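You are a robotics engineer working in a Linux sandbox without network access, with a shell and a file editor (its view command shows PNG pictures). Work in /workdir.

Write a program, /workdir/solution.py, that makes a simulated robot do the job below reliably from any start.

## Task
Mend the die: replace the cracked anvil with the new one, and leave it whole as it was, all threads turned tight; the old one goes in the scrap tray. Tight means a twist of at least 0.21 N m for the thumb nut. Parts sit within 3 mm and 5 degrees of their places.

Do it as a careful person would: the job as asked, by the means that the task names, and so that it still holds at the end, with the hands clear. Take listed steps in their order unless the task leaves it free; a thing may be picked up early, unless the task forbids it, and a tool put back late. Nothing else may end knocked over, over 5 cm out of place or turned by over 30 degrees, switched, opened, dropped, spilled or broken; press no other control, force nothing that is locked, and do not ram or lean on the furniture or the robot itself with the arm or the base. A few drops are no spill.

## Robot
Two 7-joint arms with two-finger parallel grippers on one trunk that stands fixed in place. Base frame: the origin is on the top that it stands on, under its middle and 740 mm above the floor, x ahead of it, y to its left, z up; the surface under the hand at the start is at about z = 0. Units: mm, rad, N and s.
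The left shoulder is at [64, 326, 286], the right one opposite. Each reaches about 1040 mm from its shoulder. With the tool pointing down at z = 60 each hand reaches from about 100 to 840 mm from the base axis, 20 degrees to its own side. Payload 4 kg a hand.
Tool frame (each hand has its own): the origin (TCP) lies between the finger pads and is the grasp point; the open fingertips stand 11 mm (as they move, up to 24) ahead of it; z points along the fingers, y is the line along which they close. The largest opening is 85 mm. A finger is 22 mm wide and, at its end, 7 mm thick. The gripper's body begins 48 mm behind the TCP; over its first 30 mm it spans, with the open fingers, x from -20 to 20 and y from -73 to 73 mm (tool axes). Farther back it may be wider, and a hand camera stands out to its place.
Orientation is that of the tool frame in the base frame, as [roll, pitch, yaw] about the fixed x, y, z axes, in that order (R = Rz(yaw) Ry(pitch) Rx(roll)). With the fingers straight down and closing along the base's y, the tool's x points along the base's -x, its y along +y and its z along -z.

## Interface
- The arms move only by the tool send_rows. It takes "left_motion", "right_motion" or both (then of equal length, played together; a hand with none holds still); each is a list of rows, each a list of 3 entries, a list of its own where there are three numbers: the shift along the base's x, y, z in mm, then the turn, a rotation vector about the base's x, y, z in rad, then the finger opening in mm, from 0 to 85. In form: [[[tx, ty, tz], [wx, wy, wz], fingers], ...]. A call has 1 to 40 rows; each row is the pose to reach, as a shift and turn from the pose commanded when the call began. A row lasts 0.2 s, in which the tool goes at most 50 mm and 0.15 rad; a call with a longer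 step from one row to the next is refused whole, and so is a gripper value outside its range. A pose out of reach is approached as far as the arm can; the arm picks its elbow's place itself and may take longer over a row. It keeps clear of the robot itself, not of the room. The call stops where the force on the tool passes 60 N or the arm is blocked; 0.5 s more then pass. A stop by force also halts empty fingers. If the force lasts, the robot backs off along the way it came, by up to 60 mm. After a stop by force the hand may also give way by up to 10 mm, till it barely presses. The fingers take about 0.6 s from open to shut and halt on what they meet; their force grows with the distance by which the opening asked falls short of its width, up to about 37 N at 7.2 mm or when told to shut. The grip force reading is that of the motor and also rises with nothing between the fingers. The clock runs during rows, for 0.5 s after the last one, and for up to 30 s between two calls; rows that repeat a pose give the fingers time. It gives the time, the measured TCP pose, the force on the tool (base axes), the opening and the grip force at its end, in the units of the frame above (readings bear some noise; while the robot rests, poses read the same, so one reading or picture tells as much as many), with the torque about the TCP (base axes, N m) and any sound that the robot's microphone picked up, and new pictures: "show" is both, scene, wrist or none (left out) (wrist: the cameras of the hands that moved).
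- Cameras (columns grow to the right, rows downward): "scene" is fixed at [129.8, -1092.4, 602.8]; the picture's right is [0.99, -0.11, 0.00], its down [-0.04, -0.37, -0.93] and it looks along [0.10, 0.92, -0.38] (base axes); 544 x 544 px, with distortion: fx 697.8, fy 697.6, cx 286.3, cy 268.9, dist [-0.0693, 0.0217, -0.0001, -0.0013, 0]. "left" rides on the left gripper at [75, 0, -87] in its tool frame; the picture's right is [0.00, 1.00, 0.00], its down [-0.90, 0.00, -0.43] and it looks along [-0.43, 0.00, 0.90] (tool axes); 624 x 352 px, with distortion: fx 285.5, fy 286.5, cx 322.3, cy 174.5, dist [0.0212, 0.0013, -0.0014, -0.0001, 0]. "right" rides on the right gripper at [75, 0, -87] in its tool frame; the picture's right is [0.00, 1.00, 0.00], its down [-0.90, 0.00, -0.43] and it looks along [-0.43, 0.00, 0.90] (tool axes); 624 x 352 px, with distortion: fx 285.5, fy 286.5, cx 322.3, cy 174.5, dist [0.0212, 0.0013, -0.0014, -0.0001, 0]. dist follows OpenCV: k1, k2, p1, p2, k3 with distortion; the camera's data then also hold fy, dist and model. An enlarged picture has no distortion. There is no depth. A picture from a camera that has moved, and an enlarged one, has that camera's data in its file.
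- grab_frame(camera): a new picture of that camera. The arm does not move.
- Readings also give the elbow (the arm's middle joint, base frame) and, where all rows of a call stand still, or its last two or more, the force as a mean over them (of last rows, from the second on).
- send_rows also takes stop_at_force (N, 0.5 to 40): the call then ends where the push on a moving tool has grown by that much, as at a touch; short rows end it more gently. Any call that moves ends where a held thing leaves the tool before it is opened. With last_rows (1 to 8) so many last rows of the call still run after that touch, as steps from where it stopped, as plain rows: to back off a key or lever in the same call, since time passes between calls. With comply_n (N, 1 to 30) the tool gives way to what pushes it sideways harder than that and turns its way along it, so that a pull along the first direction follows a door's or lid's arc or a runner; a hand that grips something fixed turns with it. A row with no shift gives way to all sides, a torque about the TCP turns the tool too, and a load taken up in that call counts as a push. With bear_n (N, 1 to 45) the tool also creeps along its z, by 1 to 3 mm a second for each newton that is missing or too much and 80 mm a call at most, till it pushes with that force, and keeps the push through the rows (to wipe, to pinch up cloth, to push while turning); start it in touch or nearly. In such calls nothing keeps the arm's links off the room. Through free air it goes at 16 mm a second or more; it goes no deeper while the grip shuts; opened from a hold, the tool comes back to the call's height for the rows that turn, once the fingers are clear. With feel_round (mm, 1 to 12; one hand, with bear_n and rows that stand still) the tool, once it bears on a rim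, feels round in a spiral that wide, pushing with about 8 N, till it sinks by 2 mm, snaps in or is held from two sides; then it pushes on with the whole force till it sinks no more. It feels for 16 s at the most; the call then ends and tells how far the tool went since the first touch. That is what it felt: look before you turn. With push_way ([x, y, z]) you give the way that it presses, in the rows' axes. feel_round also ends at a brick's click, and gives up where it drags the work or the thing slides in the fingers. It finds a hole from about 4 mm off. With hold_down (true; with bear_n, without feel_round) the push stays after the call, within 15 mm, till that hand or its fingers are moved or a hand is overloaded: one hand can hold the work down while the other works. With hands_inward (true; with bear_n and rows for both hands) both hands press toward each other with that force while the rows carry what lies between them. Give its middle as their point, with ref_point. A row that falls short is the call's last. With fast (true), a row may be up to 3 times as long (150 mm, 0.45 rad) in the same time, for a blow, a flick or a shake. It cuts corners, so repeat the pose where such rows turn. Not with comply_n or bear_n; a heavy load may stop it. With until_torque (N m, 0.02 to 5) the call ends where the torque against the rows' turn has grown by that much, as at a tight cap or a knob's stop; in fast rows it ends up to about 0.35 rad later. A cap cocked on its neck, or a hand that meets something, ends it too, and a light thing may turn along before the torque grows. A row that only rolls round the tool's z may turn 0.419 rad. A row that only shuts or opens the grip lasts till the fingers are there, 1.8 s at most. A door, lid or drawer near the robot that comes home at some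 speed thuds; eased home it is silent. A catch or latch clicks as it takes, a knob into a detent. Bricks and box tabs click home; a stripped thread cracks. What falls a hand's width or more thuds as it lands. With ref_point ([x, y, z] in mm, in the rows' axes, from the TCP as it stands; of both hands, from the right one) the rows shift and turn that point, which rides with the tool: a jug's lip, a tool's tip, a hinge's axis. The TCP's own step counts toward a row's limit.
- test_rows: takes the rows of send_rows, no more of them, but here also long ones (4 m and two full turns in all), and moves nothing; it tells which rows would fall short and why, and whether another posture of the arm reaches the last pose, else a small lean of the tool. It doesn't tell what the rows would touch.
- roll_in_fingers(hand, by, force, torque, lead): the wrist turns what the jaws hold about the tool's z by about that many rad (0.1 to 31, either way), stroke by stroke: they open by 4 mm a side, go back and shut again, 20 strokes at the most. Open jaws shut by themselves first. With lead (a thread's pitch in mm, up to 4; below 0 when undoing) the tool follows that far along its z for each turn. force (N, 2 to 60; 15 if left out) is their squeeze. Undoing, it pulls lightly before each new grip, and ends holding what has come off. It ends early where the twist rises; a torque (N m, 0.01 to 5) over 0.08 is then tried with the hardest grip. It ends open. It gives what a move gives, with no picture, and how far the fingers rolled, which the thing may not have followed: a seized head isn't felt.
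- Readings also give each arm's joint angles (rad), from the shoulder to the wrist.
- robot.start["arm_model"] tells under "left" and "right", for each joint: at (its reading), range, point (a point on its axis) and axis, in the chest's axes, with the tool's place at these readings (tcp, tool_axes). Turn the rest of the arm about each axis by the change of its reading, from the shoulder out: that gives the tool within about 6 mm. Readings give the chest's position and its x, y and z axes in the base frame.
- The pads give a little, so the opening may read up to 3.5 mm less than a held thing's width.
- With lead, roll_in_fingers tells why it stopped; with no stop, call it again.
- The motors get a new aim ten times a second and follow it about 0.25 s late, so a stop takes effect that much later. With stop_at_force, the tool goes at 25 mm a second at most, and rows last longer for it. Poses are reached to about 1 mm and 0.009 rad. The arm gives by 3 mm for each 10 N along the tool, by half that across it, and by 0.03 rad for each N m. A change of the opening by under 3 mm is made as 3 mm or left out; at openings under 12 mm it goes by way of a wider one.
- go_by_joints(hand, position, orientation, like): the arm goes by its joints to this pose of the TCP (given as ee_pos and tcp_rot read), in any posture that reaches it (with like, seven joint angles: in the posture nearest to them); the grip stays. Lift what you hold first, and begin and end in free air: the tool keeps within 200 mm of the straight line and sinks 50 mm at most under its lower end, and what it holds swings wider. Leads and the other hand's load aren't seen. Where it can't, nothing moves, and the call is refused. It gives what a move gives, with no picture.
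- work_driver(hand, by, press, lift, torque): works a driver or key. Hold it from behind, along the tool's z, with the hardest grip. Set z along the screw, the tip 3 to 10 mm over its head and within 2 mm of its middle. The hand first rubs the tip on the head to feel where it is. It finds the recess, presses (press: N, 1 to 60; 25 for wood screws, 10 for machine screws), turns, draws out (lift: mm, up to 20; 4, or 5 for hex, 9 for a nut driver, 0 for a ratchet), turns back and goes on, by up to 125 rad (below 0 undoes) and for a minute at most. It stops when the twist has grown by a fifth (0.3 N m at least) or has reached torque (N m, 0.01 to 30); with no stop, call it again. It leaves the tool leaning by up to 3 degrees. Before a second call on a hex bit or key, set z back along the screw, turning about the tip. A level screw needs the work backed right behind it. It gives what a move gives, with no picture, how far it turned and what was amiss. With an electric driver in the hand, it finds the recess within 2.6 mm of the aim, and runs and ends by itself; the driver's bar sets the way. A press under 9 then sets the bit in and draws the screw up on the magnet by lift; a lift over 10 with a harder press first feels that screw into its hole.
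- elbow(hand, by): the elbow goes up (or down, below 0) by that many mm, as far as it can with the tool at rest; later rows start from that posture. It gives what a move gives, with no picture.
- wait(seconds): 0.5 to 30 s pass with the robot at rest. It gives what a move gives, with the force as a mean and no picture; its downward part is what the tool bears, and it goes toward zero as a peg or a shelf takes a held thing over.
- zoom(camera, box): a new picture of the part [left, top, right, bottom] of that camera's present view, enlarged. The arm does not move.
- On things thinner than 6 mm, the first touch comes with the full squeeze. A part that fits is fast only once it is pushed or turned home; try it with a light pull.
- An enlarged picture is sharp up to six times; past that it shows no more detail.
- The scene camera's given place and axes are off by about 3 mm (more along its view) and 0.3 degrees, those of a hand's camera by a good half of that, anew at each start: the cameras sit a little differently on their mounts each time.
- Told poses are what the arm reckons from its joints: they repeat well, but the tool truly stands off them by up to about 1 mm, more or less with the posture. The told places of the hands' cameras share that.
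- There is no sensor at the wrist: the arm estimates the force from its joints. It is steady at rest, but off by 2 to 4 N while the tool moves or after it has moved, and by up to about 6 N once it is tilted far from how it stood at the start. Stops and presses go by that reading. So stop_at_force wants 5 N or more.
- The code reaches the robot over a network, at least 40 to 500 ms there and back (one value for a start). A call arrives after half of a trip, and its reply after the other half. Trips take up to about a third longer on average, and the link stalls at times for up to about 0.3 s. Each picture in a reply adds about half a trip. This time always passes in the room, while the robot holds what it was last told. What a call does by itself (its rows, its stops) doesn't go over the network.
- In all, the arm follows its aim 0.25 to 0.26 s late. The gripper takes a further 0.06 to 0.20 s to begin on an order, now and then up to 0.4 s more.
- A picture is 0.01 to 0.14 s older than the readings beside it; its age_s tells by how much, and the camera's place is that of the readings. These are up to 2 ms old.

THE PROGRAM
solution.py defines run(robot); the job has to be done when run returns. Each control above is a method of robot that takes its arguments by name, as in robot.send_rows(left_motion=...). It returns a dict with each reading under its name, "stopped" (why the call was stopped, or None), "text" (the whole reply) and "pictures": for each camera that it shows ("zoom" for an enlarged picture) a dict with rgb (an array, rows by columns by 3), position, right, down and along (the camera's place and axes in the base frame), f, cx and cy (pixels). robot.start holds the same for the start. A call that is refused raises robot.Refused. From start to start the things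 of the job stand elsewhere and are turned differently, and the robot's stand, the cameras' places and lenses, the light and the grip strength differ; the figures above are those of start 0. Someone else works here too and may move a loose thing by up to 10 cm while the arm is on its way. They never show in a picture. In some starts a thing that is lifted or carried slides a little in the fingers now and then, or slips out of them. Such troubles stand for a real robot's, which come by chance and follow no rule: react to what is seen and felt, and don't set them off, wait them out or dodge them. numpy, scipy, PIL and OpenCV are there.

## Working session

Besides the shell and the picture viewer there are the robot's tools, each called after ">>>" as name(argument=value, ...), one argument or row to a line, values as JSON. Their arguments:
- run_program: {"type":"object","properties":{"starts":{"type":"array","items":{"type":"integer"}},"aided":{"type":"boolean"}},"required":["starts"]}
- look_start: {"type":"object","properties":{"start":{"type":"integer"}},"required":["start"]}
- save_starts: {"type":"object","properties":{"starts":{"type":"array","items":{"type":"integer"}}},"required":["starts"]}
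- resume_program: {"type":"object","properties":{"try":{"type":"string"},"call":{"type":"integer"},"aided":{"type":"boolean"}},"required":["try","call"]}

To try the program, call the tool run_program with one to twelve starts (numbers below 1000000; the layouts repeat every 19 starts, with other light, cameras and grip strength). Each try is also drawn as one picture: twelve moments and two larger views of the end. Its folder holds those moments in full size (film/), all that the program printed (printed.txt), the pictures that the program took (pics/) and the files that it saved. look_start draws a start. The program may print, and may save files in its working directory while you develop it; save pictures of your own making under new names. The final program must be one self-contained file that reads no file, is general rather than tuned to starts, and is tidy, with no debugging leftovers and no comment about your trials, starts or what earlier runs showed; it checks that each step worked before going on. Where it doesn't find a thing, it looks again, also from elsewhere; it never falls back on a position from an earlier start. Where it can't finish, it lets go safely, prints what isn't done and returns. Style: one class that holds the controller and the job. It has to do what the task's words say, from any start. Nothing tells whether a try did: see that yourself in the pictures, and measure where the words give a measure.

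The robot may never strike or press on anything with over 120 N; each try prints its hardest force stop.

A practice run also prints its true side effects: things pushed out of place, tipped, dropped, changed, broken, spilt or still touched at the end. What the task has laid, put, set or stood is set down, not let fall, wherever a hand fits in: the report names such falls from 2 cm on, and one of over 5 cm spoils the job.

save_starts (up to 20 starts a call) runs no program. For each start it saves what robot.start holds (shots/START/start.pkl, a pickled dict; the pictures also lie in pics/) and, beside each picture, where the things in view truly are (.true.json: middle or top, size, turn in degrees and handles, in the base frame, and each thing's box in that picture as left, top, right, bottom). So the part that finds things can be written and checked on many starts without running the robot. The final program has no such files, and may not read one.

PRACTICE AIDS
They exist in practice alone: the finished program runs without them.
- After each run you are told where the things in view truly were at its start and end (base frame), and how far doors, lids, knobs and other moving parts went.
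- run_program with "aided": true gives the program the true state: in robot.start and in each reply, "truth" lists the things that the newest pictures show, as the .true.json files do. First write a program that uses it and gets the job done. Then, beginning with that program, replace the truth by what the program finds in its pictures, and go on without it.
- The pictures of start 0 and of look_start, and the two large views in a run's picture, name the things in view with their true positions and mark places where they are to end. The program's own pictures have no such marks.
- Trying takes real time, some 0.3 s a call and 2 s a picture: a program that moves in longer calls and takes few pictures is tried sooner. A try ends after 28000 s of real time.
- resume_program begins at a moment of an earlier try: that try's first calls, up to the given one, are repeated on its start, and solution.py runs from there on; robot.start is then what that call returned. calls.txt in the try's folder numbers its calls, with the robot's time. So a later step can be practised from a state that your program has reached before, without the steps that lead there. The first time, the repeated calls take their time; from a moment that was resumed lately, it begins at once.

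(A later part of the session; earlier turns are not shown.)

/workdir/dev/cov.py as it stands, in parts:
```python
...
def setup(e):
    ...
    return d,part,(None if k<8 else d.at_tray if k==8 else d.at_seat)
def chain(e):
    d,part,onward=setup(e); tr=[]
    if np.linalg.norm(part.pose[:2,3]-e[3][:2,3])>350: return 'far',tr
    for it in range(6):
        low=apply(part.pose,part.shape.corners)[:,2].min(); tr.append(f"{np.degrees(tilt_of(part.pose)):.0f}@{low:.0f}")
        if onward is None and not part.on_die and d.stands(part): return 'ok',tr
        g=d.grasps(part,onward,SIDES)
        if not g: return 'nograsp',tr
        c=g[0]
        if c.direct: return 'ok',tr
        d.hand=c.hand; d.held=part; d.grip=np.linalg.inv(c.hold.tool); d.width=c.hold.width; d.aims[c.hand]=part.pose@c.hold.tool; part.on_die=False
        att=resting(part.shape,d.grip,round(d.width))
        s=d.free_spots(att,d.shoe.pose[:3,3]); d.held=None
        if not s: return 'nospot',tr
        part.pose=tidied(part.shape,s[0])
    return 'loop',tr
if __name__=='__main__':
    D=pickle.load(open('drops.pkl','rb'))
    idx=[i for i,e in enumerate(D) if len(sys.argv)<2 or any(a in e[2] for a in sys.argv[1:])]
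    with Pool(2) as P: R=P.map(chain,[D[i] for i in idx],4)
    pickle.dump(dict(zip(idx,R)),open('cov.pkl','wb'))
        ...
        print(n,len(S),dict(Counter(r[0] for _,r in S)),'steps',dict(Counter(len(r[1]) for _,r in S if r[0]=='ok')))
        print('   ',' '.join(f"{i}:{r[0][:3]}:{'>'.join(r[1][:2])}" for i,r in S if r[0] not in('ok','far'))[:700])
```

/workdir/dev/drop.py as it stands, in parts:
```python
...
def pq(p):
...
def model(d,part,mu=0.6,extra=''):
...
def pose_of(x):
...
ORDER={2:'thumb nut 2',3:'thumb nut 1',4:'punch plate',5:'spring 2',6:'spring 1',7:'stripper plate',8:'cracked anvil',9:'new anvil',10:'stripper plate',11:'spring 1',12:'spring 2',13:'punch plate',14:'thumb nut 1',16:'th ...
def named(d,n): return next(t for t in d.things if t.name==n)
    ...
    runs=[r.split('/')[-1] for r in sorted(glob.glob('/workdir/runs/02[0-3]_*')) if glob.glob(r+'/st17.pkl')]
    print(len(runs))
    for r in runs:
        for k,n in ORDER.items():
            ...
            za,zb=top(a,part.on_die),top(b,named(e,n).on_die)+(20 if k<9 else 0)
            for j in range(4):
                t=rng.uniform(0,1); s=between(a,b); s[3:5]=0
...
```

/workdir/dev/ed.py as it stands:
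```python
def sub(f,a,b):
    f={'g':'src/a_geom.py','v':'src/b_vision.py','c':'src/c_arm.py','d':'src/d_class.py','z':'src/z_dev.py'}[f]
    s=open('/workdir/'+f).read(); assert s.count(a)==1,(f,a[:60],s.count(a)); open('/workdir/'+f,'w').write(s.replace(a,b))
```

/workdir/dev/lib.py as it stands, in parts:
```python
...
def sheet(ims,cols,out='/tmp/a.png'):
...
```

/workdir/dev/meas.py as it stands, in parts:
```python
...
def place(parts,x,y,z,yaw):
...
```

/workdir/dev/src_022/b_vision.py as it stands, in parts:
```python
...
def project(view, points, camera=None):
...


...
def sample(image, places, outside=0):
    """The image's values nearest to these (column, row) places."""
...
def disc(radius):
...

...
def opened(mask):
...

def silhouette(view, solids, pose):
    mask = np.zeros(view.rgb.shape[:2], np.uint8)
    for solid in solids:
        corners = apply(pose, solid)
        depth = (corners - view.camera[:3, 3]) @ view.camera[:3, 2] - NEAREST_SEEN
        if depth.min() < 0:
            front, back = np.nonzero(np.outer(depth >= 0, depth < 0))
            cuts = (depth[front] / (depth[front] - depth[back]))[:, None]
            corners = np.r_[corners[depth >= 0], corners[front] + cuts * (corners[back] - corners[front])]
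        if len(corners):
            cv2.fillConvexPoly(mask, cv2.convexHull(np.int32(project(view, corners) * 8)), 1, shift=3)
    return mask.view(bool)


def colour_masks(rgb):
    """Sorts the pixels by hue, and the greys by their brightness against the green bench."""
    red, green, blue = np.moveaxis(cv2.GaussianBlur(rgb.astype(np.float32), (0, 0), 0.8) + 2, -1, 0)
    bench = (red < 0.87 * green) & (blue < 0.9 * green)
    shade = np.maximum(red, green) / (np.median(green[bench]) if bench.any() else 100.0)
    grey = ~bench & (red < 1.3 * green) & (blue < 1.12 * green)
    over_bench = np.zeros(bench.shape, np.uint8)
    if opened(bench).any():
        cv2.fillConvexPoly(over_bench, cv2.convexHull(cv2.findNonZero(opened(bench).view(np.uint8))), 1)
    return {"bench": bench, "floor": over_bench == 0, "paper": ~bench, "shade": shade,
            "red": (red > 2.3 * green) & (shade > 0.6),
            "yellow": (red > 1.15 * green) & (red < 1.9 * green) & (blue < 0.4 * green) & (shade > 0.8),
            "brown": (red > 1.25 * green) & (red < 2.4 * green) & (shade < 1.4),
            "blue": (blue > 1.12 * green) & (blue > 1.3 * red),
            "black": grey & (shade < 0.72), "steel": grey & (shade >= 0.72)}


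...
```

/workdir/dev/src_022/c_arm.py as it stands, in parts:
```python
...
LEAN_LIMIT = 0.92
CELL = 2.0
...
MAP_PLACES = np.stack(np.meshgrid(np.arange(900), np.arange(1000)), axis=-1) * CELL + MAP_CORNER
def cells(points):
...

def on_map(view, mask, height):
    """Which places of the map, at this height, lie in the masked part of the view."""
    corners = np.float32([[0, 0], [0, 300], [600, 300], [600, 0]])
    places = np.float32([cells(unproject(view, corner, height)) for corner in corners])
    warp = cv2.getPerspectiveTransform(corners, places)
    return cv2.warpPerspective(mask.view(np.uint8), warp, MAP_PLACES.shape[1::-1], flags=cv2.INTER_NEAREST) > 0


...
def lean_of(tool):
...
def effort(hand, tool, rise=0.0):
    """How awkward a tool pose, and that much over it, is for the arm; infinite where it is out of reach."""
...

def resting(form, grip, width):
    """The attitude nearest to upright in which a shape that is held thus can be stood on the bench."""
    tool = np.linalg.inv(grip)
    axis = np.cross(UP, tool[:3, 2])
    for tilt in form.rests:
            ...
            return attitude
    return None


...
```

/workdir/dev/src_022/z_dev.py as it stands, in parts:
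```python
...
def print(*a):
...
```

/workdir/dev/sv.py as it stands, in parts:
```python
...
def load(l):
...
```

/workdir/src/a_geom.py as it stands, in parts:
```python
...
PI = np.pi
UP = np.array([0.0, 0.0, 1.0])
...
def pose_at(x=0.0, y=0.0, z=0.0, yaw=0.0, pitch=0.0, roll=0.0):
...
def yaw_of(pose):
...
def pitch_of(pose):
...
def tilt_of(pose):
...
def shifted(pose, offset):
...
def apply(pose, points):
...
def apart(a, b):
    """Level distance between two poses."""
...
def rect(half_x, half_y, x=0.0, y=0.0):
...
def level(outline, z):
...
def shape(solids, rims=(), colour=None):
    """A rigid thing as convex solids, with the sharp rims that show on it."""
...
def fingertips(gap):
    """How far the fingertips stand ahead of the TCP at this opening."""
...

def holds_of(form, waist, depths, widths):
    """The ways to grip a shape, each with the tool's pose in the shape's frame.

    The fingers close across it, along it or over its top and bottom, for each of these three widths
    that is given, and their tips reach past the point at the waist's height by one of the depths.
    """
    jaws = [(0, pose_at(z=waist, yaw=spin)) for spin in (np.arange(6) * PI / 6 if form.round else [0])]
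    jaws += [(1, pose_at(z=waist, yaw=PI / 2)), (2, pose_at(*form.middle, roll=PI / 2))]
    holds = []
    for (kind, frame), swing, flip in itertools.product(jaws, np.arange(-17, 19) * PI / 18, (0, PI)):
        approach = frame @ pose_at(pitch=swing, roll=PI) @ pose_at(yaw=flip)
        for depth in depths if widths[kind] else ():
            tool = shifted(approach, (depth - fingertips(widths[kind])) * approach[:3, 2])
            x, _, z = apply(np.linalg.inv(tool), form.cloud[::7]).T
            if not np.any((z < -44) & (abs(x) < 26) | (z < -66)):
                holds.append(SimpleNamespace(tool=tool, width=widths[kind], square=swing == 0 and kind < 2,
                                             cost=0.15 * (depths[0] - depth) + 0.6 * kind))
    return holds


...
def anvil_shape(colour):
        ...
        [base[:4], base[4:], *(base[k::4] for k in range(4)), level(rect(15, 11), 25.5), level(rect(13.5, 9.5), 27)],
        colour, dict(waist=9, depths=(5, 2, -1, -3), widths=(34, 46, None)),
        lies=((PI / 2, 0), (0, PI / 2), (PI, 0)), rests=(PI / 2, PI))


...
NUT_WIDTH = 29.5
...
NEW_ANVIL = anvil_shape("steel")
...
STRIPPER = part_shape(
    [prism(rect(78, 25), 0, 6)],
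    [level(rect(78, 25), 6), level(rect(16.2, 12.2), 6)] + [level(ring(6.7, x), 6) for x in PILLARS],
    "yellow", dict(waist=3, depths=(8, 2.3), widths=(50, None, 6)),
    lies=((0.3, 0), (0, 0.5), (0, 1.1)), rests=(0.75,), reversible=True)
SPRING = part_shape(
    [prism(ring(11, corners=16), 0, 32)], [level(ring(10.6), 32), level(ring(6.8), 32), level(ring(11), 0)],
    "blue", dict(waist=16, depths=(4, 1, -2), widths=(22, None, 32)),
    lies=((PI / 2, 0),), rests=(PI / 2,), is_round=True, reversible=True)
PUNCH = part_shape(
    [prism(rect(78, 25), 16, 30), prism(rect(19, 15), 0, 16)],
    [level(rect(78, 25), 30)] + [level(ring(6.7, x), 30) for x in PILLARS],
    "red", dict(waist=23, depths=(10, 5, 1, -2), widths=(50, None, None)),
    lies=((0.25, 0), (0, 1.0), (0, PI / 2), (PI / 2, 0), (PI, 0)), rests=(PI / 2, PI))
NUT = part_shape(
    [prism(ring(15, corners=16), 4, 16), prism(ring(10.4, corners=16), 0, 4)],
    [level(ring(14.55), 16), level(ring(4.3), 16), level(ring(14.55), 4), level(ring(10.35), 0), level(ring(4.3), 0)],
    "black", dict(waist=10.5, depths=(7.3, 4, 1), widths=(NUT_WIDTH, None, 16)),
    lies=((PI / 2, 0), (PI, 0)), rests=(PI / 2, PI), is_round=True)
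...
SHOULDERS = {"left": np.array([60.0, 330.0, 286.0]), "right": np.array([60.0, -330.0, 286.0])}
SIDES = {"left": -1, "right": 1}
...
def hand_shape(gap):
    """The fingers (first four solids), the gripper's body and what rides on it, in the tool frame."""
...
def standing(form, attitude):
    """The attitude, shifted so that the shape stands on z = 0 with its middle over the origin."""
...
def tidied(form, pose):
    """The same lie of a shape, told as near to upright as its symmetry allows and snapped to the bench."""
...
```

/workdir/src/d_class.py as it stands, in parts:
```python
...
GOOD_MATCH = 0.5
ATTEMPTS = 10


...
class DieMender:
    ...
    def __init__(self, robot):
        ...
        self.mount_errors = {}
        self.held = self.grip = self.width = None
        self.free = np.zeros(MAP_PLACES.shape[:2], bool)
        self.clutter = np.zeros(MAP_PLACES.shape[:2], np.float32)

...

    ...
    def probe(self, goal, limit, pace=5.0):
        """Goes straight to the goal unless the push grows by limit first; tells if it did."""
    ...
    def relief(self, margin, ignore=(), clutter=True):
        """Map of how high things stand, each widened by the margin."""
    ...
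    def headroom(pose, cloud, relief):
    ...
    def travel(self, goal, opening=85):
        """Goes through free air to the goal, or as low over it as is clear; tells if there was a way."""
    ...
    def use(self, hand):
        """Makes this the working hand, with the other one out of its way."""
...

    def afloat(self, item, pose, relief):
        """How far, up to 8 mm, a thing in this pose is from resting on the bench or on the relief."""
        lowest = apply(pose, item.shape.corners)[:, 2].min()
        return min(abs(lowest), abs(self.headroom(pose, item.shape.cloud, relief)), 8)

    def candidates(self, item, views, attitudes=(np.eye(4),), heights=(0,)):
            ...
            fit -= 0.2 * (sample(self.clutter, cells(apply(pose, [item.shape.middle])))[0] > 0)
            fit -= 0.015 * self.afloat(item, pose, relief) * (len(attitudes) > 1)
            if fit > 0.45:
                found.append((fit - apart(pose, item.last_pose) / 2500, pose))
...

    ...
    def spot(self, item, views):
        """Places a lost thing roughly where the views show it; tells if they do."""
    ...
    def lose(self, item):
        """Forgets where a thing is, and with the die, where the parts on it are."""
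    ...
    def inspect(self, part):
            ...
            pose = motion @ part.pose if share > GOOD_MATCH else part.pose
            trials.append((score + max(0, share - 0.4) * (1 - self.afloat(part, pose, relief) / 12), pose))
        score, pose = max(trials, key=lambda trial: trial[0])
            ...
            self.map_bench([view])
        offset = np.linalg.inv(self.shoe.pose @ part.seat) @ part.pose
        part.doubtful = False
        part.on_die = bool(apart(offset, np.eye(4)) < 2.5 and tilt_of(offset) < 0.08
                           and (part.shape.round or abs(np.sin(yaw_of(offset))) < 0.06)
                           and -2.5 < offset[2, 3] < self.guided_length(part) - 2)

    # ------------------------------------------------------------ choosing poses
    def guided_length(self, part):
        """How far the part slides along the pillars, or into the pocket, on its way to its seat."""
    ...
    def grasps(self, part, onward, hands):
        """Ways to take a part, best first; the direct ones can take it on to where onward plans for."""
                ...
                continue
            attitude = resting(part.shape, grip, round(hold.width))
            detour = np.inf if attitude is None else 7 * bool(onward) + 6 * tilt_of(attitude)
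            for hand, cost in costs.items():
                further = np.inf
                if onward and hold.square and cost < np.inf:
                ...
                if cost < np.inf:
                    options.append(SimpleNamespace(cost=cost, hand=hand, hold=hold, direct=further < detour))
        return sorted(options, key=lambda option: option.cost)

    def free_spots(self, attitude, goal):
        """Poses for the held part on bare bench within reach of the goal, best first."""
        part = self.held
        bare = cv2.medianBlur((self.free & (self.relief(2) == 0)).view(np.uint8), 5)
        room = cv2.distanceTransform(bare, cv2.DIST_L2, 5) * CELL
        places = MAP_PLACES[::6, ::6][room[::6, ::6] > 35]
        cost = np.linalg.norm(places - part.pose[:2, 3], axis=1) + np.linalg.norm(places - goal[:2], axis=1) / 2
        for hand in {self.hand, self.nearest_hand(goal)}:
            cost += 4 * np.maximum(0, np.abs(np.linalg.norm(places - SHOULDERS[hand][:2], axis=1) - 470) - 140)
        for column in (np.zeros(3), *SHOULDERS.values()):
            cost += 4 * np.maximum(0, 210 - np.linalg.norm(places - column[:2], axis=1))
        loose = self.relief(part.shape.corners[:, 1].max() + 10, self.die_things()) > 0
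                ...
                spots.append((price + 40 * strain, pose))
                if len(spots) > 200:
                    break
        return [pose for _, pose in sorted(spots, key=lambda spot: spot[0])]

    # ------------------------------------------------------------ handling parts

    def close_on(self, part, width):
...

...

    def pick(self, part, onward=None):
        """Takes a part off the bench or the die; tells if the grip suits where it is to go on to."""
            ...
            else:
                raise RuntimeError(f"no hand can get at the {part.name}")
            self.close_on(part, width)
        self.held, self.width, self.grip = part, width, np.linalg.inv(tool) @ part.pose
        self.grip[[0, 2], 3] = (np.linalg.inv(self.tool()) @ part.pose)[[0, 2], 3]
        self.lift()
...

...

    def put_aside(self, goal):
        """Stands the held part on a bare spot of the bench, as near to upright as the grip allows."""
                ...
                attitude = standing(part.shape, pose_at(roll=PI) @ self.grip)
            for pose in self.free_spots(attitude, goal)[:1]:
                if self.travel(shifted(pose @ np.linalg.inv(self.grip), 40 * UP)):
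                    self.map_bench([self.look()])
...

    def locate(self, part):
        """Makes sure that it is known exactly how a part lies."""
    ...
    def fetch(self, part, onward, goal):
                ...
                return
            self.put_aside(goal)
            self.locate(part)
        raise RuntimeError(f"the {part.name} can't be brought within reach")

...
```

```bash
cd /workdir && python - <<'E'
exec(open('dev/ed.py').read())
sub('g','''def holds_of(form, waist, depths, widths):
    """The ways to grip a shape, each with the tool's pose in the shape's frame.

    The fingers close across it, along it or over its top and bottom, for each of these three widths
    that is given, and their tips reach past the point at the waist's height by one of the depths.
    """
    jaws = [(0, pose_at(z=waist, yaw=spin)) for spin in (np.arange(6) * PI / 6 if form.round else [0])]
    jaws += [(1, pose_at(z=waist, yaw=PI / 2)), (2, pose_at(*form.middle, roll=PI / 2))]
    holds = []
    for (kind, frame), swing, flip in itertools.product(jaws, np.arange(-17, 19) * PI / 18, (0, PI)):
        approach = frame @ pose_at(pitch=swing, roll=PI) @ pose_at(yaw=flip)
        for depth in depths if widths[kind] else ():
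            tool = shifted(approach, (depth - fingertips(widths[kind])) * approach[:3, 2])
            x, _, z = apply(np.linalg.inv(tool), form.cloud[::7]).T
            if not np.any((z < -44) & (abs(x) < 26) | (z < -66)):
                holds.append(SimpleNamespace(tool=tool, width=widths[kind], square=swing == 0 and kind < 2,
                                             cost=0.15 * (depths[0] - depth) + 0.6 * kind))
    return holds
''','''def holds_of(form, jaws, depths, asides=(0, -7, 7)):
    """The ways to grip a shape, each with the tool's pose in the shape's frame.

    jaws are (width, frame, cost) triples: the fingers close along the frame's y from any direction.
    Their tips reach past its origin by one of the depths and pass it by one of the asides.
    """
    holds = []
    for (width, frame, cost), swing in itertools.product(jaws, np.arange(-17, 19) * PI / 18):
        approaches = [frame @ pose_at(pitch=swing, roll=PI) @ pose_at(yaw=flip) for flip in (0, PI)]
        for approach, depth, aside in itertools.product(approaches, depths, asides):
            tool = shifted(approach, approach[:3, :3] @ [aside, 0, depth - fingertips(width)])
            x, _, z = ((form.cloud[::7] - tool[:3, 3]) @ tool[:3, :3]).T
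            if not np.any((z < -44) & (abs(x) < 26) | (z < -66)):
                square = tool[2, 2] < -0.999 and np.hypot(*tool[:2, 3]) < 1
                holds.append(SimpleNamespace(tool=tool, width=width, square=square,
                                             cost=cost + 0.15 * (depths[0] - depth) + 0.05 * abs(aside)))
    return holds


def round_jaws(width, waist, height):
    """The jaws for a round part: across it from six sides, or over its top and bottom."""
    return ([(width, pose_at(z=waist, yaw=k * PI / 6), 0) for k in range(6)]
            + [(height, pose_at(z=height / 2, roll=PI / 2), 1.2)])


def plate_jaws(waist, stations):
    """The jaws across a plate, at its middle or at these distances to either side of it."""
    return [(50, pose_at(x, z=waist), abs(x) / 12) for x in (0, *stations, *np.negative(stations))]
''')
sub('g','''        colour, dict(waist=9, depths=(5, 2, -1, -3), widths=(34, 46, None)),
''','''        colour, dict(jaws=[(34, pose_at(z=9), 0), (46, pose_at(z=9, yaw=PI / 2), 0.6),
                           (27, pose_at(z=13.5, roll=PI / 2), 1.2)], depths=(5, 2, -1, -3)),
''')
sub('g','''    "yellow", dict(waist=3, depths=(8, 2.3), widths=(50, None, 6)),
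''','''    "yellow", dict(jaws=plate_jaws(3, (25, 45, 62)) + [(6, pose_at(x, y, 3, roll=PI / 2), 4) for x, y in rect(40, 15)],
                   depths=(8, 2.3, 0.5), asides=(0,)),
''')
sub('g','''dict(waist=16, depths=(4, 1, -2), widths=(22, None, 32))''','''dict(jaws=round_jaws(22, 16, 32), depths=(4, 1, -2))''')
sub('g','''dict(waist=23, depths=(10, 5, 1, -2), widths=(50, None, None))''','''dict(jaws=plate_jaws(23, (18, 36)), depths=(10, 5, 1, -2), asides=(0,))''')
sub('g','''dict(waist=10.5, depths=(7.3, 4, 1), widths=(NUT_WIDTH, None, 16))''','''dict(jaws=round_jaws(NUT_WIDTH, 10, 16), depths=(6.8, 3.5, 1))''')

sub('d','''    def afloat(self, item, pose, relief):
        """How far, up to 8 mm, a thing in this pose is from resting on the bench or on the relief."""
        lowest = apply(pose, item.shape.corners)[:, 2].min()
        return min(abs(lowest), abs(self.headroom(pose, item.shape.cloud, relief)), 8)
''','''    def is_guided(self, part, pose):
        """Whether a part in this pose is on its seat, or over it on the pillars or in the pocket."""
        offset = np.linalg.inv(self.shoe.pose @ part.seat) @ pose
        return bool(apart(offset, np.eye(4)) < 2.5 and tilt_of(offset) < 0.08
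                    and (part.shape.round or abs(np.sin(yaw_of(offset))) < 0.06)
                    and -2.5 < offset[2, 3] < self.guided_length(part) - 2)

    def implausibility(self, part, pose, relief):
        """How far, up to 8 mm, a part in this pose would float in the air or be buried in the relief."""
        if self.shoe.pose is not None and self.is_guided(part, pose):
            return 0
        floating = self.headroom(pose, part.shape.cloud, relief)
        buried = -self.headroom(pose, part.shape.cloud, cv2.erode(relief, disc(4))) - 8
        return np.clip(max(floating, buried, -apply(pose, part.shape.corners)[:, 2].min()), 0, 8)
''')
sub('d','''            fit -= 0.015 * self.afloat(item, pose, relief) * (len(attitudes) > 1)
''','''            if len(attitudes) > 1 and fit > 0.45:
                fit -= 0.015 * self.implausibility(item, pose, relief)
''')
sub('d','''(1 - self.afloat(part, pose, relief) / 12), pose))''','''(1 - self.implausibility(part, pose, relief) / 12), pose))''')
sub('d','''        offset = np.linalg.inv(self.shoe.pose @ part.seat) @ part.pose
        part.doubtful = False
        part.on_die = bool(apart(offset, np.eye(4)) < 2.5 and tilt_of(offset) < 0.08
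                           and (part.shape.round or abs(np.sin(yaw_of(offset))) < 0.06)
                           and -2.5 < offset[2, 3] < self.guided_length(part) - 2)
''','''        part.doubtful, part.on_die = False, self.is_guided(part, part.pose)
''')
sub('d','''            attitude = resting(part.shape, grip, round(hold.width))
            detour = np.inf if attitude is None else 7 * bool(onward) + 6 * tilt_of(attitude)
''','''            attitude = resting(part.shape, grip, round(hold.width))
            tilt = 2 * PI if attitude is None else off_upright(part.shape, attitude)
            detour = 7 * bool(onward) + 6 * tilt
''')
sub('d','''options.append(SimpleNamespace(cost=cost, hand=hand, hold=hold, direct=further < detour))''',
'''options.append(SimpleNamespace(cost=cost, hand=hand, hold=hold, tilt=tilt, direct=further < detour))''')
sub('d','''    def free_spots(self, attitude, goal):
        """Poses for the held part on bare bench within reach of the goal, best first."""
        part = self.held
        bare = cv2.medianBlur((self.free & (self.relief(2) == 0)).view(np.uint8), 5)
        room = cv2.distanceTransform(bare, cv2.DIST_L2, 5) * CELL
        places = MAP_PLACES[::6, ::6][room[::6, ::6] > 35]
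''','''    def room(self, part):
        """Map of how far the bench is bare, but for this part, around each place."""
        bare = (self.free | (self.relief(8) > self.relief(8, [part]))) & (self.relief(2, [part]) == 0)
        return cv2.distanceTransform(cv2.medianBlur(bare.view(np.uint8), 5), cv2.DIST_L2, 5) * CELL

    def free_spots(self, attitude, goal):
        """Poses for the held part on bare bench within reach of the goal, best first and unlike each other."""
        part, room = self.held, self.room(self.held)
        places = MAP_PLACES[::6, ::6][room[::6, ::6] > 35]
''')
sub('d','''                if len(spots) > 200:
                    break
        return [pose for _, pose in sorted(spots, key=lambda spot: spot[0])]
''','''                if len(spots) > 1000:
                    break
        unlike = []
        for _, pose in sorted(spots, key=lambda spot: spot[0]):
            if all(apart(pose, other) > 50 or not np.allclose(pose[:3, :3], other[:3, :3]) for other in unlike):
                unlike.append(pose)
        return unlike

    def leads_on(self, pose, onward):
        """Whether the held part, once stood in this pose, can be taken onward or be turned more upright."""
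        part, tilt = self.held, off_upright(self.held.shape, pose)
        if onward is None and tilt < 0.02:
            return True
        held_pose, part.pose = part.pose, pose
        best = self.grasps(part, onward, SIDES)[:1]
        part.pose = held_pose
        return any(choice.direct or choice.tilt < tilt - 0.5 for choice in best)

    def shove_starts(self, part, heading):
        """Tool poses, at no height yet, with the shut fingers behind a part that is to go this way."""
        frame = pose_at(*apply(part.pose, part.shape.middle)[:2], yaw=heading)
        x, y, _ = apply(np.linalg.inv(frame) @ part.pose, part.shape.cloud).T
        for aside in (0, 0.6 * y.min(), 0.6 * y.max()):
            behind = frame @ pose_at(x[abs(y - aside) < 14].min() - 17, aside)
            for quarter, pitch in itertools.product(range(4), (0, -0.5, 0.5)):
                yield abs(aside) / 3, behind @ pose_at(0, 0, 0, quarter * PI / 2, pitch, PI) @ pose_at(z=-fingertips(0))

    def shoves(self, part):
        """Pushes with the shut fingers that take a part into the open or tip the punch plate back, best first."""
        points, fingers = apply(part.pose, part.shape.cloud), hand_shape(0).cloud
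        others, everything, room = self.relief(2, [part]), self.relief(2), self.room(part)
        options = []
        for heading in yaw_of(part.pose) + np.arange(16) * PI / 8:
            way = pose_at(yaw=heading)[:3, 0]
            steps = np.outer(np.linspace(0, SHOVE_LENGTH, 7), way)
            clashes = [np.mean(points[:, 2] + 3 < sample(others, cells(points + step))) for step in steps]
            if max(clashes) > 1.3 * clashes[0] + 0.005:
                continue
            tips_back = part is self.punch and part.pose[:3, 2] @ way < -0.6 and abs(pitch_of(part.pose)) < 0.3
            gain = sample(room, cells(points + steps[-1])).clip(0, 50).mean()
            gain -= 80 * tips_back * (part.pose[2, 2] > -0.2) * part.pose[:3, 2] @ way
            starts = []
            for cost, start in self.shove_starts(part, heading):
                height = 1.5 - min(self.headroom(shifted(start, step), fingers, others) for step in steps[::2])
                start = shifted(start, max(height, tips_back * (points[:, 2].max() - 10)) * UP)
                ahead = points - apply(start, [0, 0, fingertips(0)])
                met = (abs(np.cross(way, ahead)[:, 2]) < 7) & (ahead[:, 2] > 2.5) & (ahead @ way < 40)
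                if met.any() and self.headroom(start, fingers, everything) > 0:
                    starts.append((cost, start))
            for flip in (0, PI) if part is self.stripper else ():
                hook = part.pose @ pose_at(0, 0, 1.5 + fingertips(0), flip, 0, PI)
                if lean_of(hook) < LEAN_LIMIT and min(self.headroom(shifted(hook, step), fingers, others) for step in steps) > 0:
                    starts.append((-15, hook))
            for (cost, start), hand in itertools.product(starts, SIDES):
                cost += 3 * max(effort(hand, start, 45), effort(hand, shifted(start, steps[-1]))) + 5 * (hand != self.hand)
                if cost < np.inf:
                    options.append(SimpleNamespace(cost=cost - gain + self.dice.uniform(0, 10), hand=hand, start=start, step=steps[-1]))
        return sorted(options, key=lambda option: option.cost)
''')
sub('d','''ATTEMPTS = 10
''','''SHOVE_LENGTH = 65.0
ATTEMPTS = 15
''')
sub('d','''        self.held = self.grip = self.width = None
''','''        self.held = self.grip = self.width = None
        self.dice = np.random.default_rng(0)
''')
sub('d','''            else:
                raise RuntimeError(f"no hand can get at the {part.name}")
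            self.close_on(part, width)
''','''            else:
                if not part.on_die:
                    self.shove(part)
                raise RuntimeError(f"no hand could get at the {part.name}")
            self.close_on(part, width)
''')
sub('d','''    def pick(self, part, onward=None):''','''    def shove(self, part):
        """Gently pushes a part that no grip fits into a better place."""
        for push in self.shoves(part)[:15]:
            self.use(push.hand)
            above = push.start @ pose_at(z=-40)
            if self.travel(above, 0):
                if not self.probe(above, 7):
                    self.probe(push.start, 7)
                    self.probe(shifted(self.aim, push.step), 7)
                self.lose(part)
                return

    def pick(self, part, onward=None):''')
sub('d','''    def put_aside(self, goal):''','''    def put_aside(self, goal, onward=None):''')
sub('d','''            for pose in self.free_spots(attitude, goal)[:1]:
''','''            spots = self.free_spots(attitude, goal)
            for pose in itertools.islice(itertools.chain((pose for pose in spots[:40] if self.leads_on(pose, onward)), spots), 1):
''')
sub('d','''            self.put_aside(goal)
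            self.locate(part)''','''            self.put_aside(goal, onward)
            self.locate(part)''')
sub('c','''def resting(form, grip, width):''','''def off_upright(form, pose):
    """By how much a shape in this pose has to be turned to stand right."""
    return min(tilt_of(pose), PI - tilt_of(pose)) if form.reversible else tilt_of(pose)


def resting(form, grip, width):''')
E
cd dev && python - <<'E'
s=open('cov.py').read()
s=s.replace("def chain(e):",'''FING='<body name="f"><freejoint/><geom type="box" size=".011 .007 .02" pos="0 0 %f" mass="1" friction="0.8 0.002 0.0001"/><geom type="box" size=".018 .025 .02" pos="0 0 %f" mass="1"/></body>'%((fingertips(0)-20)/1e3,(fingertips(0)-70)/1e3)
def push(d,part,o):
    m=model(d,part,extra=FING); x=mujoco.MjData(m); x.qpos[:7]=pq(shifted(part.pose,.2*UP))
    path=[o.start@pose_at(z=-30+k*.05) for k in range(0,600,10)]; path=[p for p in path for _ in range(10)]
    def go(a,step):
        n=int(np.linalg.norm(step)/0.05); q=pq(a); fb=m.body('f').id; c=np.zeros(6); F=0
        for k in range(n):
            x.qpos[7:]=q; x.qpos[7:10]+=step*k/n/1e3; x.qvel[6:]=0; x.qvel[6:9]=step/n; mujoco.mj_step(m,x)
            F=0.97*F+0.03*np.linalg.norm(x.qfrc_constraint[6:9])
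            if F>7: break
        return shifted(a,step*k/n)
    a=o.start@pose_at(z=-30); a=go(a,o.start[:3,3]-a[:3,3]); b=go(a,o.step); go(b,-45*b[:3,2])
    for _ in range(30):
        x.qpos[7:10]=0,0,2; x.qvel[6:]=0; mujoco.mj_step(m,x,100)
        if np.abs(x.qvel[:6]).max()<0.01: break
    part.pose=tidied(part.shape,pose_of(x)); part.on_die=d.is_guided(part,part.pose); return np.linalg.norm(b[:3,3]-a[:3,3])
def chain(e):''')
s=s.replace("range(6)","range(9)").replace("if not g: return 'nograsp',tr","""if not g:
            o=d.shoves(part)
            if not o: return 'noshove',tr
            tr[-1]+=f"s{push(d,part,o[0]):.0f}"; continue""")
s=s.replace("        s=d.free_spots(att,d.shoe.pose[:3,3]); d.held=None\n","        if att is None: att=standing(part.shape,pose_at(roll=PI)@d.grip); tr[-1]+='n'\n        s=d.free_spots(att,d.shoe.pose[:3,3]); s=list(itertools.islice((p for p in s[:40] if d.leads_on(p,onward)),1)) or s; d.held=None\n")
s=s.replace("        part.pose=tidied(part.shape,s[0])\n","""        part.pose=tidied(part.shape,s[0])
        if tr[-1][-1]=='n':
            m=model(d,part); x=mujoco.MjData(m); x.qpos[:]=pq(shifted(part.pose,.2*UP)); mujoco.mj_step(m,x,1500); part.pose=tidied(part.shape,pose_of(x))
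""")
s=s.replace("    idx=[i for i,e in enumerate(D) if len(sys.argv)<2 or any(a in e[2] for a in sys.argv[1:])]\n","""    idx=[i for i,e in enumerate(D) if len(sys.argv)<3 or any(a in e[2] for a in sys.argv[2:])]
    if sys.argv[1]!='all': old=pickle.load(open(sys.argv[1],'rb')); idx=[i for i in idx if i in old and old[i][0]!='ok']
""").replace("r[1][:2]","r[1][:4]").replace("[:700]","[:600]").replace("],4)","],1)")
open('cov.py','w').write(s)
E
cp cov.pkl cov0.pkl; export OMP_NUM_THREADS=1 OPENBLAS_NUM_THREADS=1; time python -c "
from lib import *
print([len(s.holds) for s in (NEW_ANVIL,STRIPPER,SPRING,PUNCH,NUT)])"; time timeout 550 python cov.py cov0.pkl stripper
```

```text
[2592, 1706, 4536, 1048, 4536]
stripper plate 58 {'loop': 6, 'ok': 48, 'noshove': 4} steps {2: 28, 1: 2, 3: 7, 4: 6, 5: 4, 7: 1}
    32:loo:30@0s65>30@0s65>30@0s65>30@0s65 77:nos:45@0s65>40@0s9>40@0s65>39@0 144:loo:51@0s65>32@0s12>32@0s12>32@0s12 186:loo:40@0s11>40@0s11>40@0s11>40@0s11 243:loo:35@0s65>30@0s30>17@0s6>17@0s6 367:loo:59@0>43@0>43@0>43@0 411:nos:36@0 588:nos:35@0 701:nos:37@0 759:loo:65@24>43@0>43@0>43@0
real	0m1.824s
user	0m1.238s
sys	0m0.164s

real	1m40.391s
user	2m55.244s
sys	0m0.246s
```

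```bash
cd /workdir/dev && cat > show.py <<'E'
from cov import *
def draw(d,part,extra=()):
    ims=[]; c=apply(part.pose,part.shape.middle); y0=yaw_of(d.shoe.pose)
    for az,el in((0,1.57),(0.6,0.6)):
        cam=pose_at(*c,y0+az)@pose_at(roll=-PI/2-el)@pose_at(z=-900); v=SimpleNamespace(camera=cam,f=1000,centre=np.array([130,110.]))
        im=np.full((220,260,3),255,np.uint8)
        for S,P,col in[(t.shape.solids,t.pose,(255,0,0) if t is part else (0,0,0)) for t in d.things if t.pose is not None]+[(hand_shape(g).solids[:4],p,(0,150,255)) for g,p in extra]:
            for s in S:
                q=apply(P,s); h=ConvexHull(q); u=project(v,q)
                for i,(t,nb) in enumerate(zip(h.simplices,h.neighbors)):
                    for k in range(3):
                        if h.equations[i,:3]@h.equations[nb[k],:3]<.95: a,b=np.delete(t,k); cv2.line(im,tuple(np.int32(u[a])),tuple(np.int32(u[b])),col,1,cv2.LINE_AA)
        ims.append(im)
    return np.hstack(ims)
D=pickle.load(open('drops.pkl','rb')); ims=[]
for i in map(int,sys.argv[1:]):
    d,part,on=setup(D[i]); g=d.grasps(part,on,SIDES); ex=[]
    if g: ex=[(round(g[0].hold.width),part.pose@g[0].hold.tool)]
    else:
        o=d.shoves(part); ex=[(0,o[0].start),(0,shifted(o[0].start,o[0].step))] if o else []
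    im=draw(d,part,ex); cv2.putText(im,f"{i} {np.degrees(tilt_of(part.pose)):.0f}",(3,14),0,.5,(0,0,255)); ims.append(im)
sheet(ims,2)
E
python show.py 32 144 186 367 411 588 701 243
```

```text
(no output)
```

View /tmp/a.png

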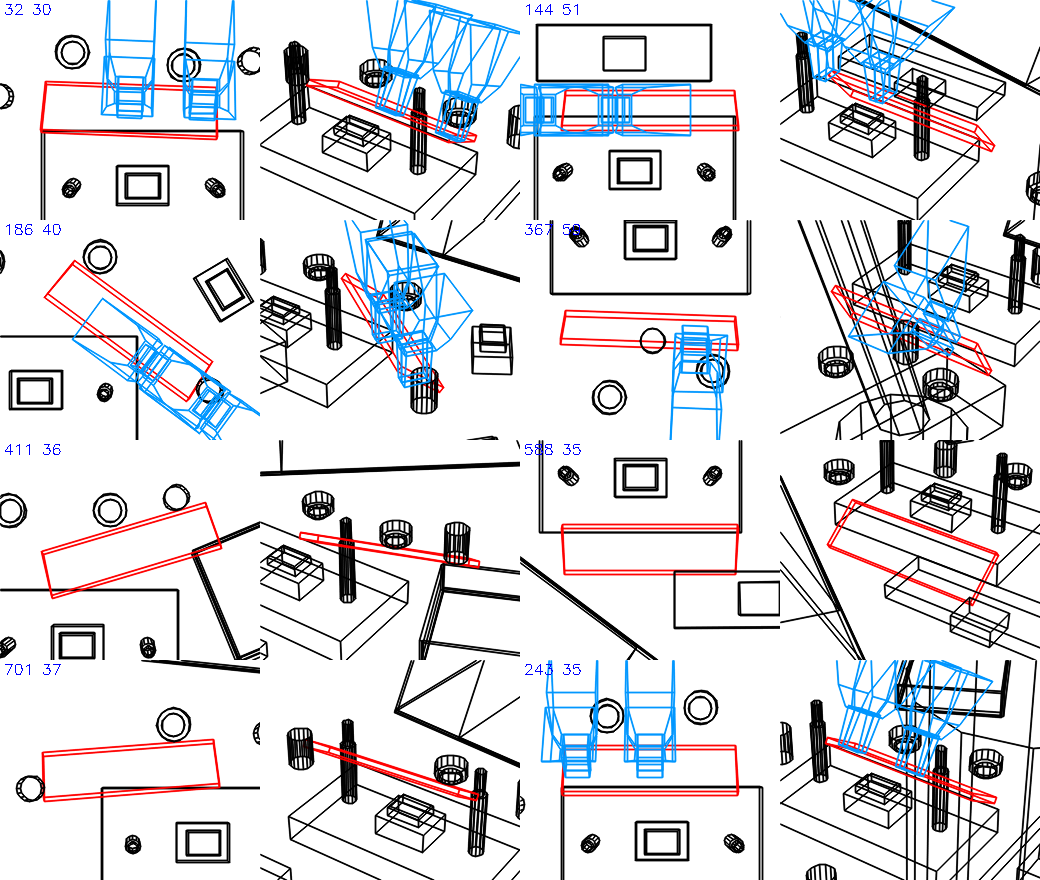

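```bash
cd /workdir && python - <<'E'
exec(open('dev/ed.py').read())
sub('d','''        for column in (np.zeros(3), *SHOULDERS.values()):
''','''        beside_die = abs(apply(np.linalg.inv(self.shoe.pose), level(places, 0))[:, :2]) - (90, 48)
        cost += 4 * np.maximum(0, 125 - np.linalg.norm(beside_die.clip(0), axis=1))
        for column in (np.zeros(3), *SHOULDERS.values()):
''')
s=open('src/d_class.py').read()
a=s.index('    def shove_starts('); b=s.index('    # ------------------------------------------------------------ handling parts')
s=s[:a]+'''    def shove_starts(self, part, way, length, lowest, others, everything):
        """(cost, tool pose) pairs from which the shut fingers, at this height or more, can push a part this way."""
        points, fingers = apply(part.pose, part.shape.cloud), hand_shape(0).cloud
        frame = pose_at(*points.mean(0)[:2], yaw=np.arctan2(way[1], way[0]))
        x, y, z = apply(np.linalg.inv(frame), points).T

        def clearance(tool):
            return min(self.headroom(shifted(tool, k * way), fingers, others) for k in np.linspace(0, length, 4))

        for aside in (0, 0.6 * y.min(), 0.6 * y.max()):
            rear = x[abs(y - aside) < 14].min()
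            top = z[(abs(y - aside) < 7) & (x < rear + 20)].max(initial=0)
            for quarter, pitch in itertools.product(range(4), (0, -0.5, 0.5)):
                tool = frame @ pose_at(rear - 17, aside, 0, quarter * PI / 2, pitch, PI) @ pose_at(z=-fingertips(0))
                height = max(lowest, 1.5 - clearance(tool))
                if height < top - 2.5 and self.headroom(shifted(tool, height * UP), fingers, everything) > 0:
                    yield abs(aside) / 3, shifted(tool, height * UP)
        for flip in (0, PI) if part is self.stripper else ():
            in_window = part.pose @ pose_at(0, 0, 1.5 + fingertips(0), flip, 0, PI)
            if lean_of(in_window) < LEAN_LIMIT and clearance(in_window) > 0:
                yield -15, in_window

    def shoves(self, part):
        """Pushes with the shut fingers that take a part into the open or tip the punch plate back, best first."""
        points, room = apply(part.pose, part.shape.cloud), self.room(part)
        others, everything = self.relief(2, [part]), self.relief(2)
        fixed = self.relief(2, [item for item in self.things if item.seat is not None and not item.on_die])
        tipped = part is self.punch and 0.7 < tilt_of(part.pose) < 1.8 and abs(pitch_of(part.pose)) < 0.3

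        def runs_into(relief, step):
            shares = [np.mean(points[:, 2] + 3 < sample(relief, cells(points + k * step / 6))) for k in range(7)]
            return max(shares) > 1.3 * shares[0] + 0.005

        options = []
        for turn, length in itertools.product(np.arange(16) * PI / 8, (40, 70)):
            way = pose_at(yaw=yaw_of(part.pose) + turn)[:3, 0]
            if runs_into(fixed, length * way):
                continue
            tips_back = tipped and part.pose[:3, 2] @ way < -0.8
            gain = sample(room, cells(points + length * way)).clip(0, 50).mean() + self.dice.uniform(0, 10)
            gain += 60 * tips_back - 20 * runs_into(others, length * way)
            lowest = tips_back * (points[:, 2].max() - 10)
            for cost, start in self.shove_starts(part, way, length, lowest, others, everything):
                for hand in SIDES:
                    strain = max(effort(hand, start, 45), effort(hand, shifted(start, length * way)))
                    if strain < np.inf:
                        options.append(SimpleNamespace(cost=cost + 3 * strain + 5 * (hand != self.hand) - gain,
                                                       hand=hand, start=start, step=length * way))
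        return sorted(options, key=lambda option: option.cost)

'''+s[b:]
s=s.replace("SHOVE_LENGTH = 65.0\n","")
open('src/d_class.py','w').write(s)

s=open('dev/drop.py').read()
s=s.replace("if __name__=='__main__':",'''def replan(r):
    d=state(r,2); S={}; home={}
    for t in d.things: vars(t).setdefault('fell',False)
    def snap(k): S[k]=dict(hand=d.hand,aims=dict(d.aims),things=[{a:b for a,b in vars(t).items() if a!='shape'} for t in d.things])
    for k,n in ORDER.items():
        snap(k); part=named(d,n)
        if k<8:
            c=d.grasps(part,None,SIDES)[0]; d.hand=c.hand; d.held=part; d.grip=np.linalg.inv(c.hold.tool); d.width=c.hold.width
            part.pose=shifted(part.pose,40*UP); d.aims[c.hand]=part.pose@c.hold.tool; part.on_die=part.undisturbed=False
            part.pose=d.free_spots(np.eye(4),d.shoe.pose[:3,3])[0]; d.held=None; d.aims[c.hand]=part.pose@c.hold.tool; home[n]=part.pose
        elif k==8: part.pose=shifted(d.tray.pose,4*UP); part.on_die=part.undisturbed=False
        else: part.pose=d.shoe.pose@part.seat; part.on_die=True
        snap(k+1)
    return S
_state=state
def state(r,k):
    global PLANS
    if k==2: return _state(r,2)
    if 'PLANS' not in globals(): PLANS=pickle.load(open('/workdir/dev/plans.pkl','rb'))
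    d=_state(r,2); s=PLANS[r][k]; d.hand=s['hand']; d.aims=dict(s['aims'])
    for t,v in zip(d.things,s['things']): vars(t).update(v)
    return d
if __name__=='__main__':''').replace("    print(len(runs))\n","""    runs=list({int(r.split('start')[1])%19:r for r in sorted(x.split('/')[-1] for x in glob.glob('/workdir/runs/02[0-3]_*') if glob.glob(x+'/st02.pkl'))}.values())
    from multiprocessing import Pool
    with Pool(2) as P: PLANS=dict(zip(runs,P.map(replan,runs)))
    pickle.dump(PLANS,open('/workdir/dev/plans.pkl','wb')); print(len(runs))
""").replace("for j in range(4)","for j in range(3)")
open('dev/drop.py','w').write(s)
s=open('dev/cov.py').read()
s=s.replace("if tr[-1][-1]=='n':","if tr[-1][-1]=='n' or part is d.stripper:")
open('dev/cov.py','w').write(s)
E
cd dev; export OMP_NUM_THREADS=1 OPENBLAS_NUM_THREADS=1; time timeout 550 python drop.py; (time python cov.py all) > cov.out 2>&1 &
sleep 1; cat > pk2.py <<'E'
from drop import *
P=pickle.load(open('plans.pkl','rb')); ims=[]
for r in list(P)[:16]:
    d=state(r,8); rel=d.relief(2); im=np.dstack([255-np.uint8(rel>0)*200,np.uint8(d.free)*80+100,np.full(rel.shape,120,np.uint8)])
    c=cells(d.shoe.pose[:3,3]).astype(int); im=im[c[1]-200:c[1]+200,c[0]-200:c[0]+200]; im=cv2.resize(im,(250,250),interpolation=cv2.INTER_AREA); cv2.putText(im,r[9:],(3,14),0,.5,(0,0,0)); ims.append(im)
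sheet(ims,4)
E
python pk2.py
```

```text
15
630
real	0m52.977s
user	1m22.190s
sys	0m0.496s
```

View /tmp/a.png

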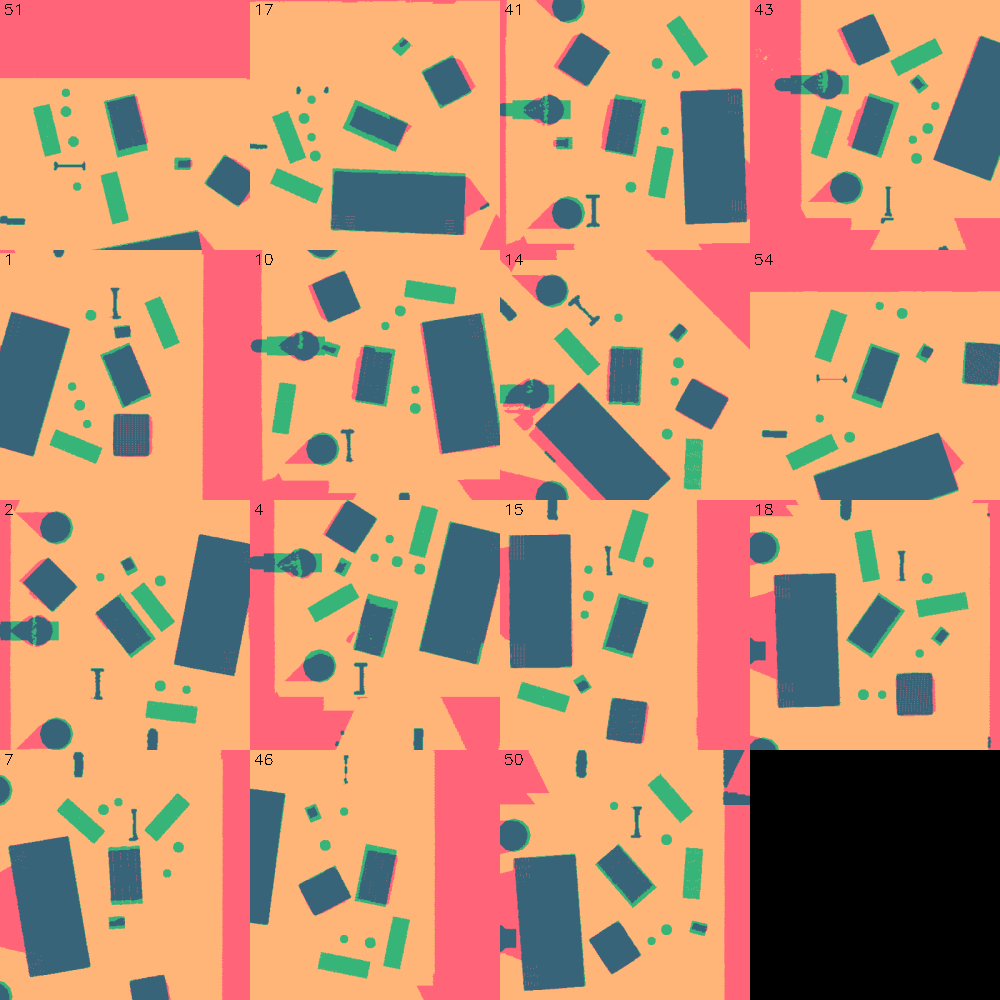

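```bash
cd /workdir && python - <<'E'
exec(open('dev/ed.py').read())
sub('v','''def silhouette(view, solids, pose):''','''def hull_of(mask):
    hull = np.zeros(mask.shape, np.uint8)
    if mask.any():
        cv2.fillConvexPoly(hull, cv2.convexHull(cv2.findNonZero(mask.view(np.uint8))), 1)
    return hull > 0


def silhouette(view, solids, pose):''')
sub('v','''    over_bench = np.zeros(bench.shape, np.uint8)
    if opened(bench).any():
        cv2.fillConvexPoly(over_bench, cv2.convexHull(cv2.findNonZero(opened(bench).view(np.uint8))), 1)
    return {"bench": bench, "floor": over_bench == 0,''','''    return {"bench": bench, "floor": ~hull_of(opened(bench)),''')
sub('c','''def on_map(view, mask, height):''','''def inset(mask):
    """How far each place of the map lies inside the mask."""
    return cv2.distanceTransform(cv2.medianBlur(mask.view(np.uint8), 5), cv2.DIST_L2, 5) * CELL


def on_map(view, mask, height):''')
sub('d','''        bare = (self.free | (self.relief(8) > self.relief(8, [part]))) & (self.relief(2, [part]) == 0)
        return cv2.distanceTransform(cv2.medianBlur(bare.view(np.uint8), 5), cv2.DIST_L2, 5) * CELL
''','''        return inset((self.free | (self.relief(8) > self.relief(8, [part]))) & (self.relief(2, [part]) == 0))
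''')
sub('d','''        for column in (np.zeros(3), *SHOULDERS.values()):
''','''        cost += 4 * np.maximum(0, 170 - sample(inset(hull_of(opened(self.free))), cells(places)))
        for column in (np.zeros(3), *SHOULDERS.values()):
''')
E
sleep 570; cat dev/cov.out
```

```text
cracked anvil 45 {'ok': 44, 'noshove': 1} steps {1: 26, 2: 5, 3: 12, 4: 1}
    608:nos:0@4
new anvil 45 {'ok': 45} steps {2: 16, 1: 26, 3: 3}
    
punch plate 90 {'ok': 79, 'loop': 11} steps {2: 4, 4: 4, 1: 52, 3: 17, 5: 2}
    33:loo:58@0s18>58@0s18>58@0s40>58@0s70 34:loo:58@0s54>90@0s34>58@0s54>90@0s34 119:loo:60@0s40>90@0s40>90@0s37>58@0s58 216:loo:58@0s40>58@0s58>58@0s58>58@0s40 286:loo:90@0s70>90@0s27>90@0s25>90@0s70 287:loo:58@0s70>58@0s70>58@0s40>58@0s70 300:loo:58@0s10>58@0s70>90@0s34>58@0s10 369:loo:90@0s40>90@0s34>58@0s38>58@0s40 413:loo:58@0s11>58@0s11>58@0s11>58@0s11 495:loo:90@0s35>58@0s38>58@0s70>58@0s40 538:loo:58@0s70>58@0s70>90@0s34>58@0s70
spring 180 {'ok': 179, 'noshove': 1} steps {1: 83, 2: 63, 3: 31, 5: 1, 4: 1}
    199:nos:90@0s13>90@0s12>90@0s14>90@0
stripper plate 90 {'ok': 88, 'loop': 1, 'nospot': 1} steps {1: 53, 2: 27, 3: 4, 5: 2, 9: 1, 4: 1}
    436:loo:31@0s18>29@0s10>29@0s9>28@0s8 571:nos:87@14
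thumb nut 180 {'ok': 179, 'noshove': 1} steps {1: 142, 3: 18, 4: 5, 2: 14}
    540:nos:90@0

real	7m12.898s
user	14m5.765s
sys	0m0.540s
```

```bash
cd /workdir; for i in $(seq 57); do [ -s dev/cov.out ] && break; sleep 10; done; cat dev/cov.out
```

```text
cracked anvil 45 {'ok': 44, 'noshove': 1} steps {1: 26, 2: 5, 3: 12, 4: 1}
    608:nos:0@4
new anvil 45 {'ok': 45} steps {2: 16, 1: 26, 3: 3}
    
punch plate 90 {'ok': 79, 'loop': 11} steps {2: 4, 4: 4, 1: 52, 3: 17, 5: 2}
    33:loo:58@0s18>58@0s18>58@0s40>58@0s70 34:loo:58@0s54>90@0s34>58@0s54>90@0s34 119:loo:60@0s40>90@0s40>90@0s37>58@0s58 216:loo:58@0s40>58@0s58>58@0s58>58@0s40 286:loo:90@0s70>90@0s27>90@0s25>90@0s70 287:loo:58@0s70>58@0s70>58@0s40>58@0s70 300:loo:58@0s10>58@0s70>90@0s34>58@0s10 369:loo:90@0s40>90@0s34>58@0s38>58@0s40 413:loo:58@0s11>58@0s11>58@0s11>58@0s11 495:loo:90@0s35>58@0s38>58@0s70>58@0s40 538:loo:58@0s70>58@0s70>90@0s34>58@0s70
spring 180 {'ok': 179, 'noshove': 1} steps {1: 83, 2: 63, 3: 31, 5: 1, 4: 1}
    199:nos:90@0s13>90@0s12>90@0s14>90@0
stripper plate 90 {'ok': 88, 'loop': 1, 'nospot': 1} steps {1: 53, 2: 27, 3: 4, 5: 2, 9: 1, 4: 1}
    436:loo:31@0s18>29@0s10>29@0s9>28@0s8 571:nos:87@14
thumb nut 180 {'ok': 179, 'noshove': 1} steps {1: 142, 3: 18, 4: 5, 2: 14}
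    540:nos:90@0

real	7m12.898s
user	14m5.765s
sys	0m0.540s
```

```bash
cd /workdir/dev && python show.py 33 34 216 286 287 413 540 608
```

```text
(no output)
```

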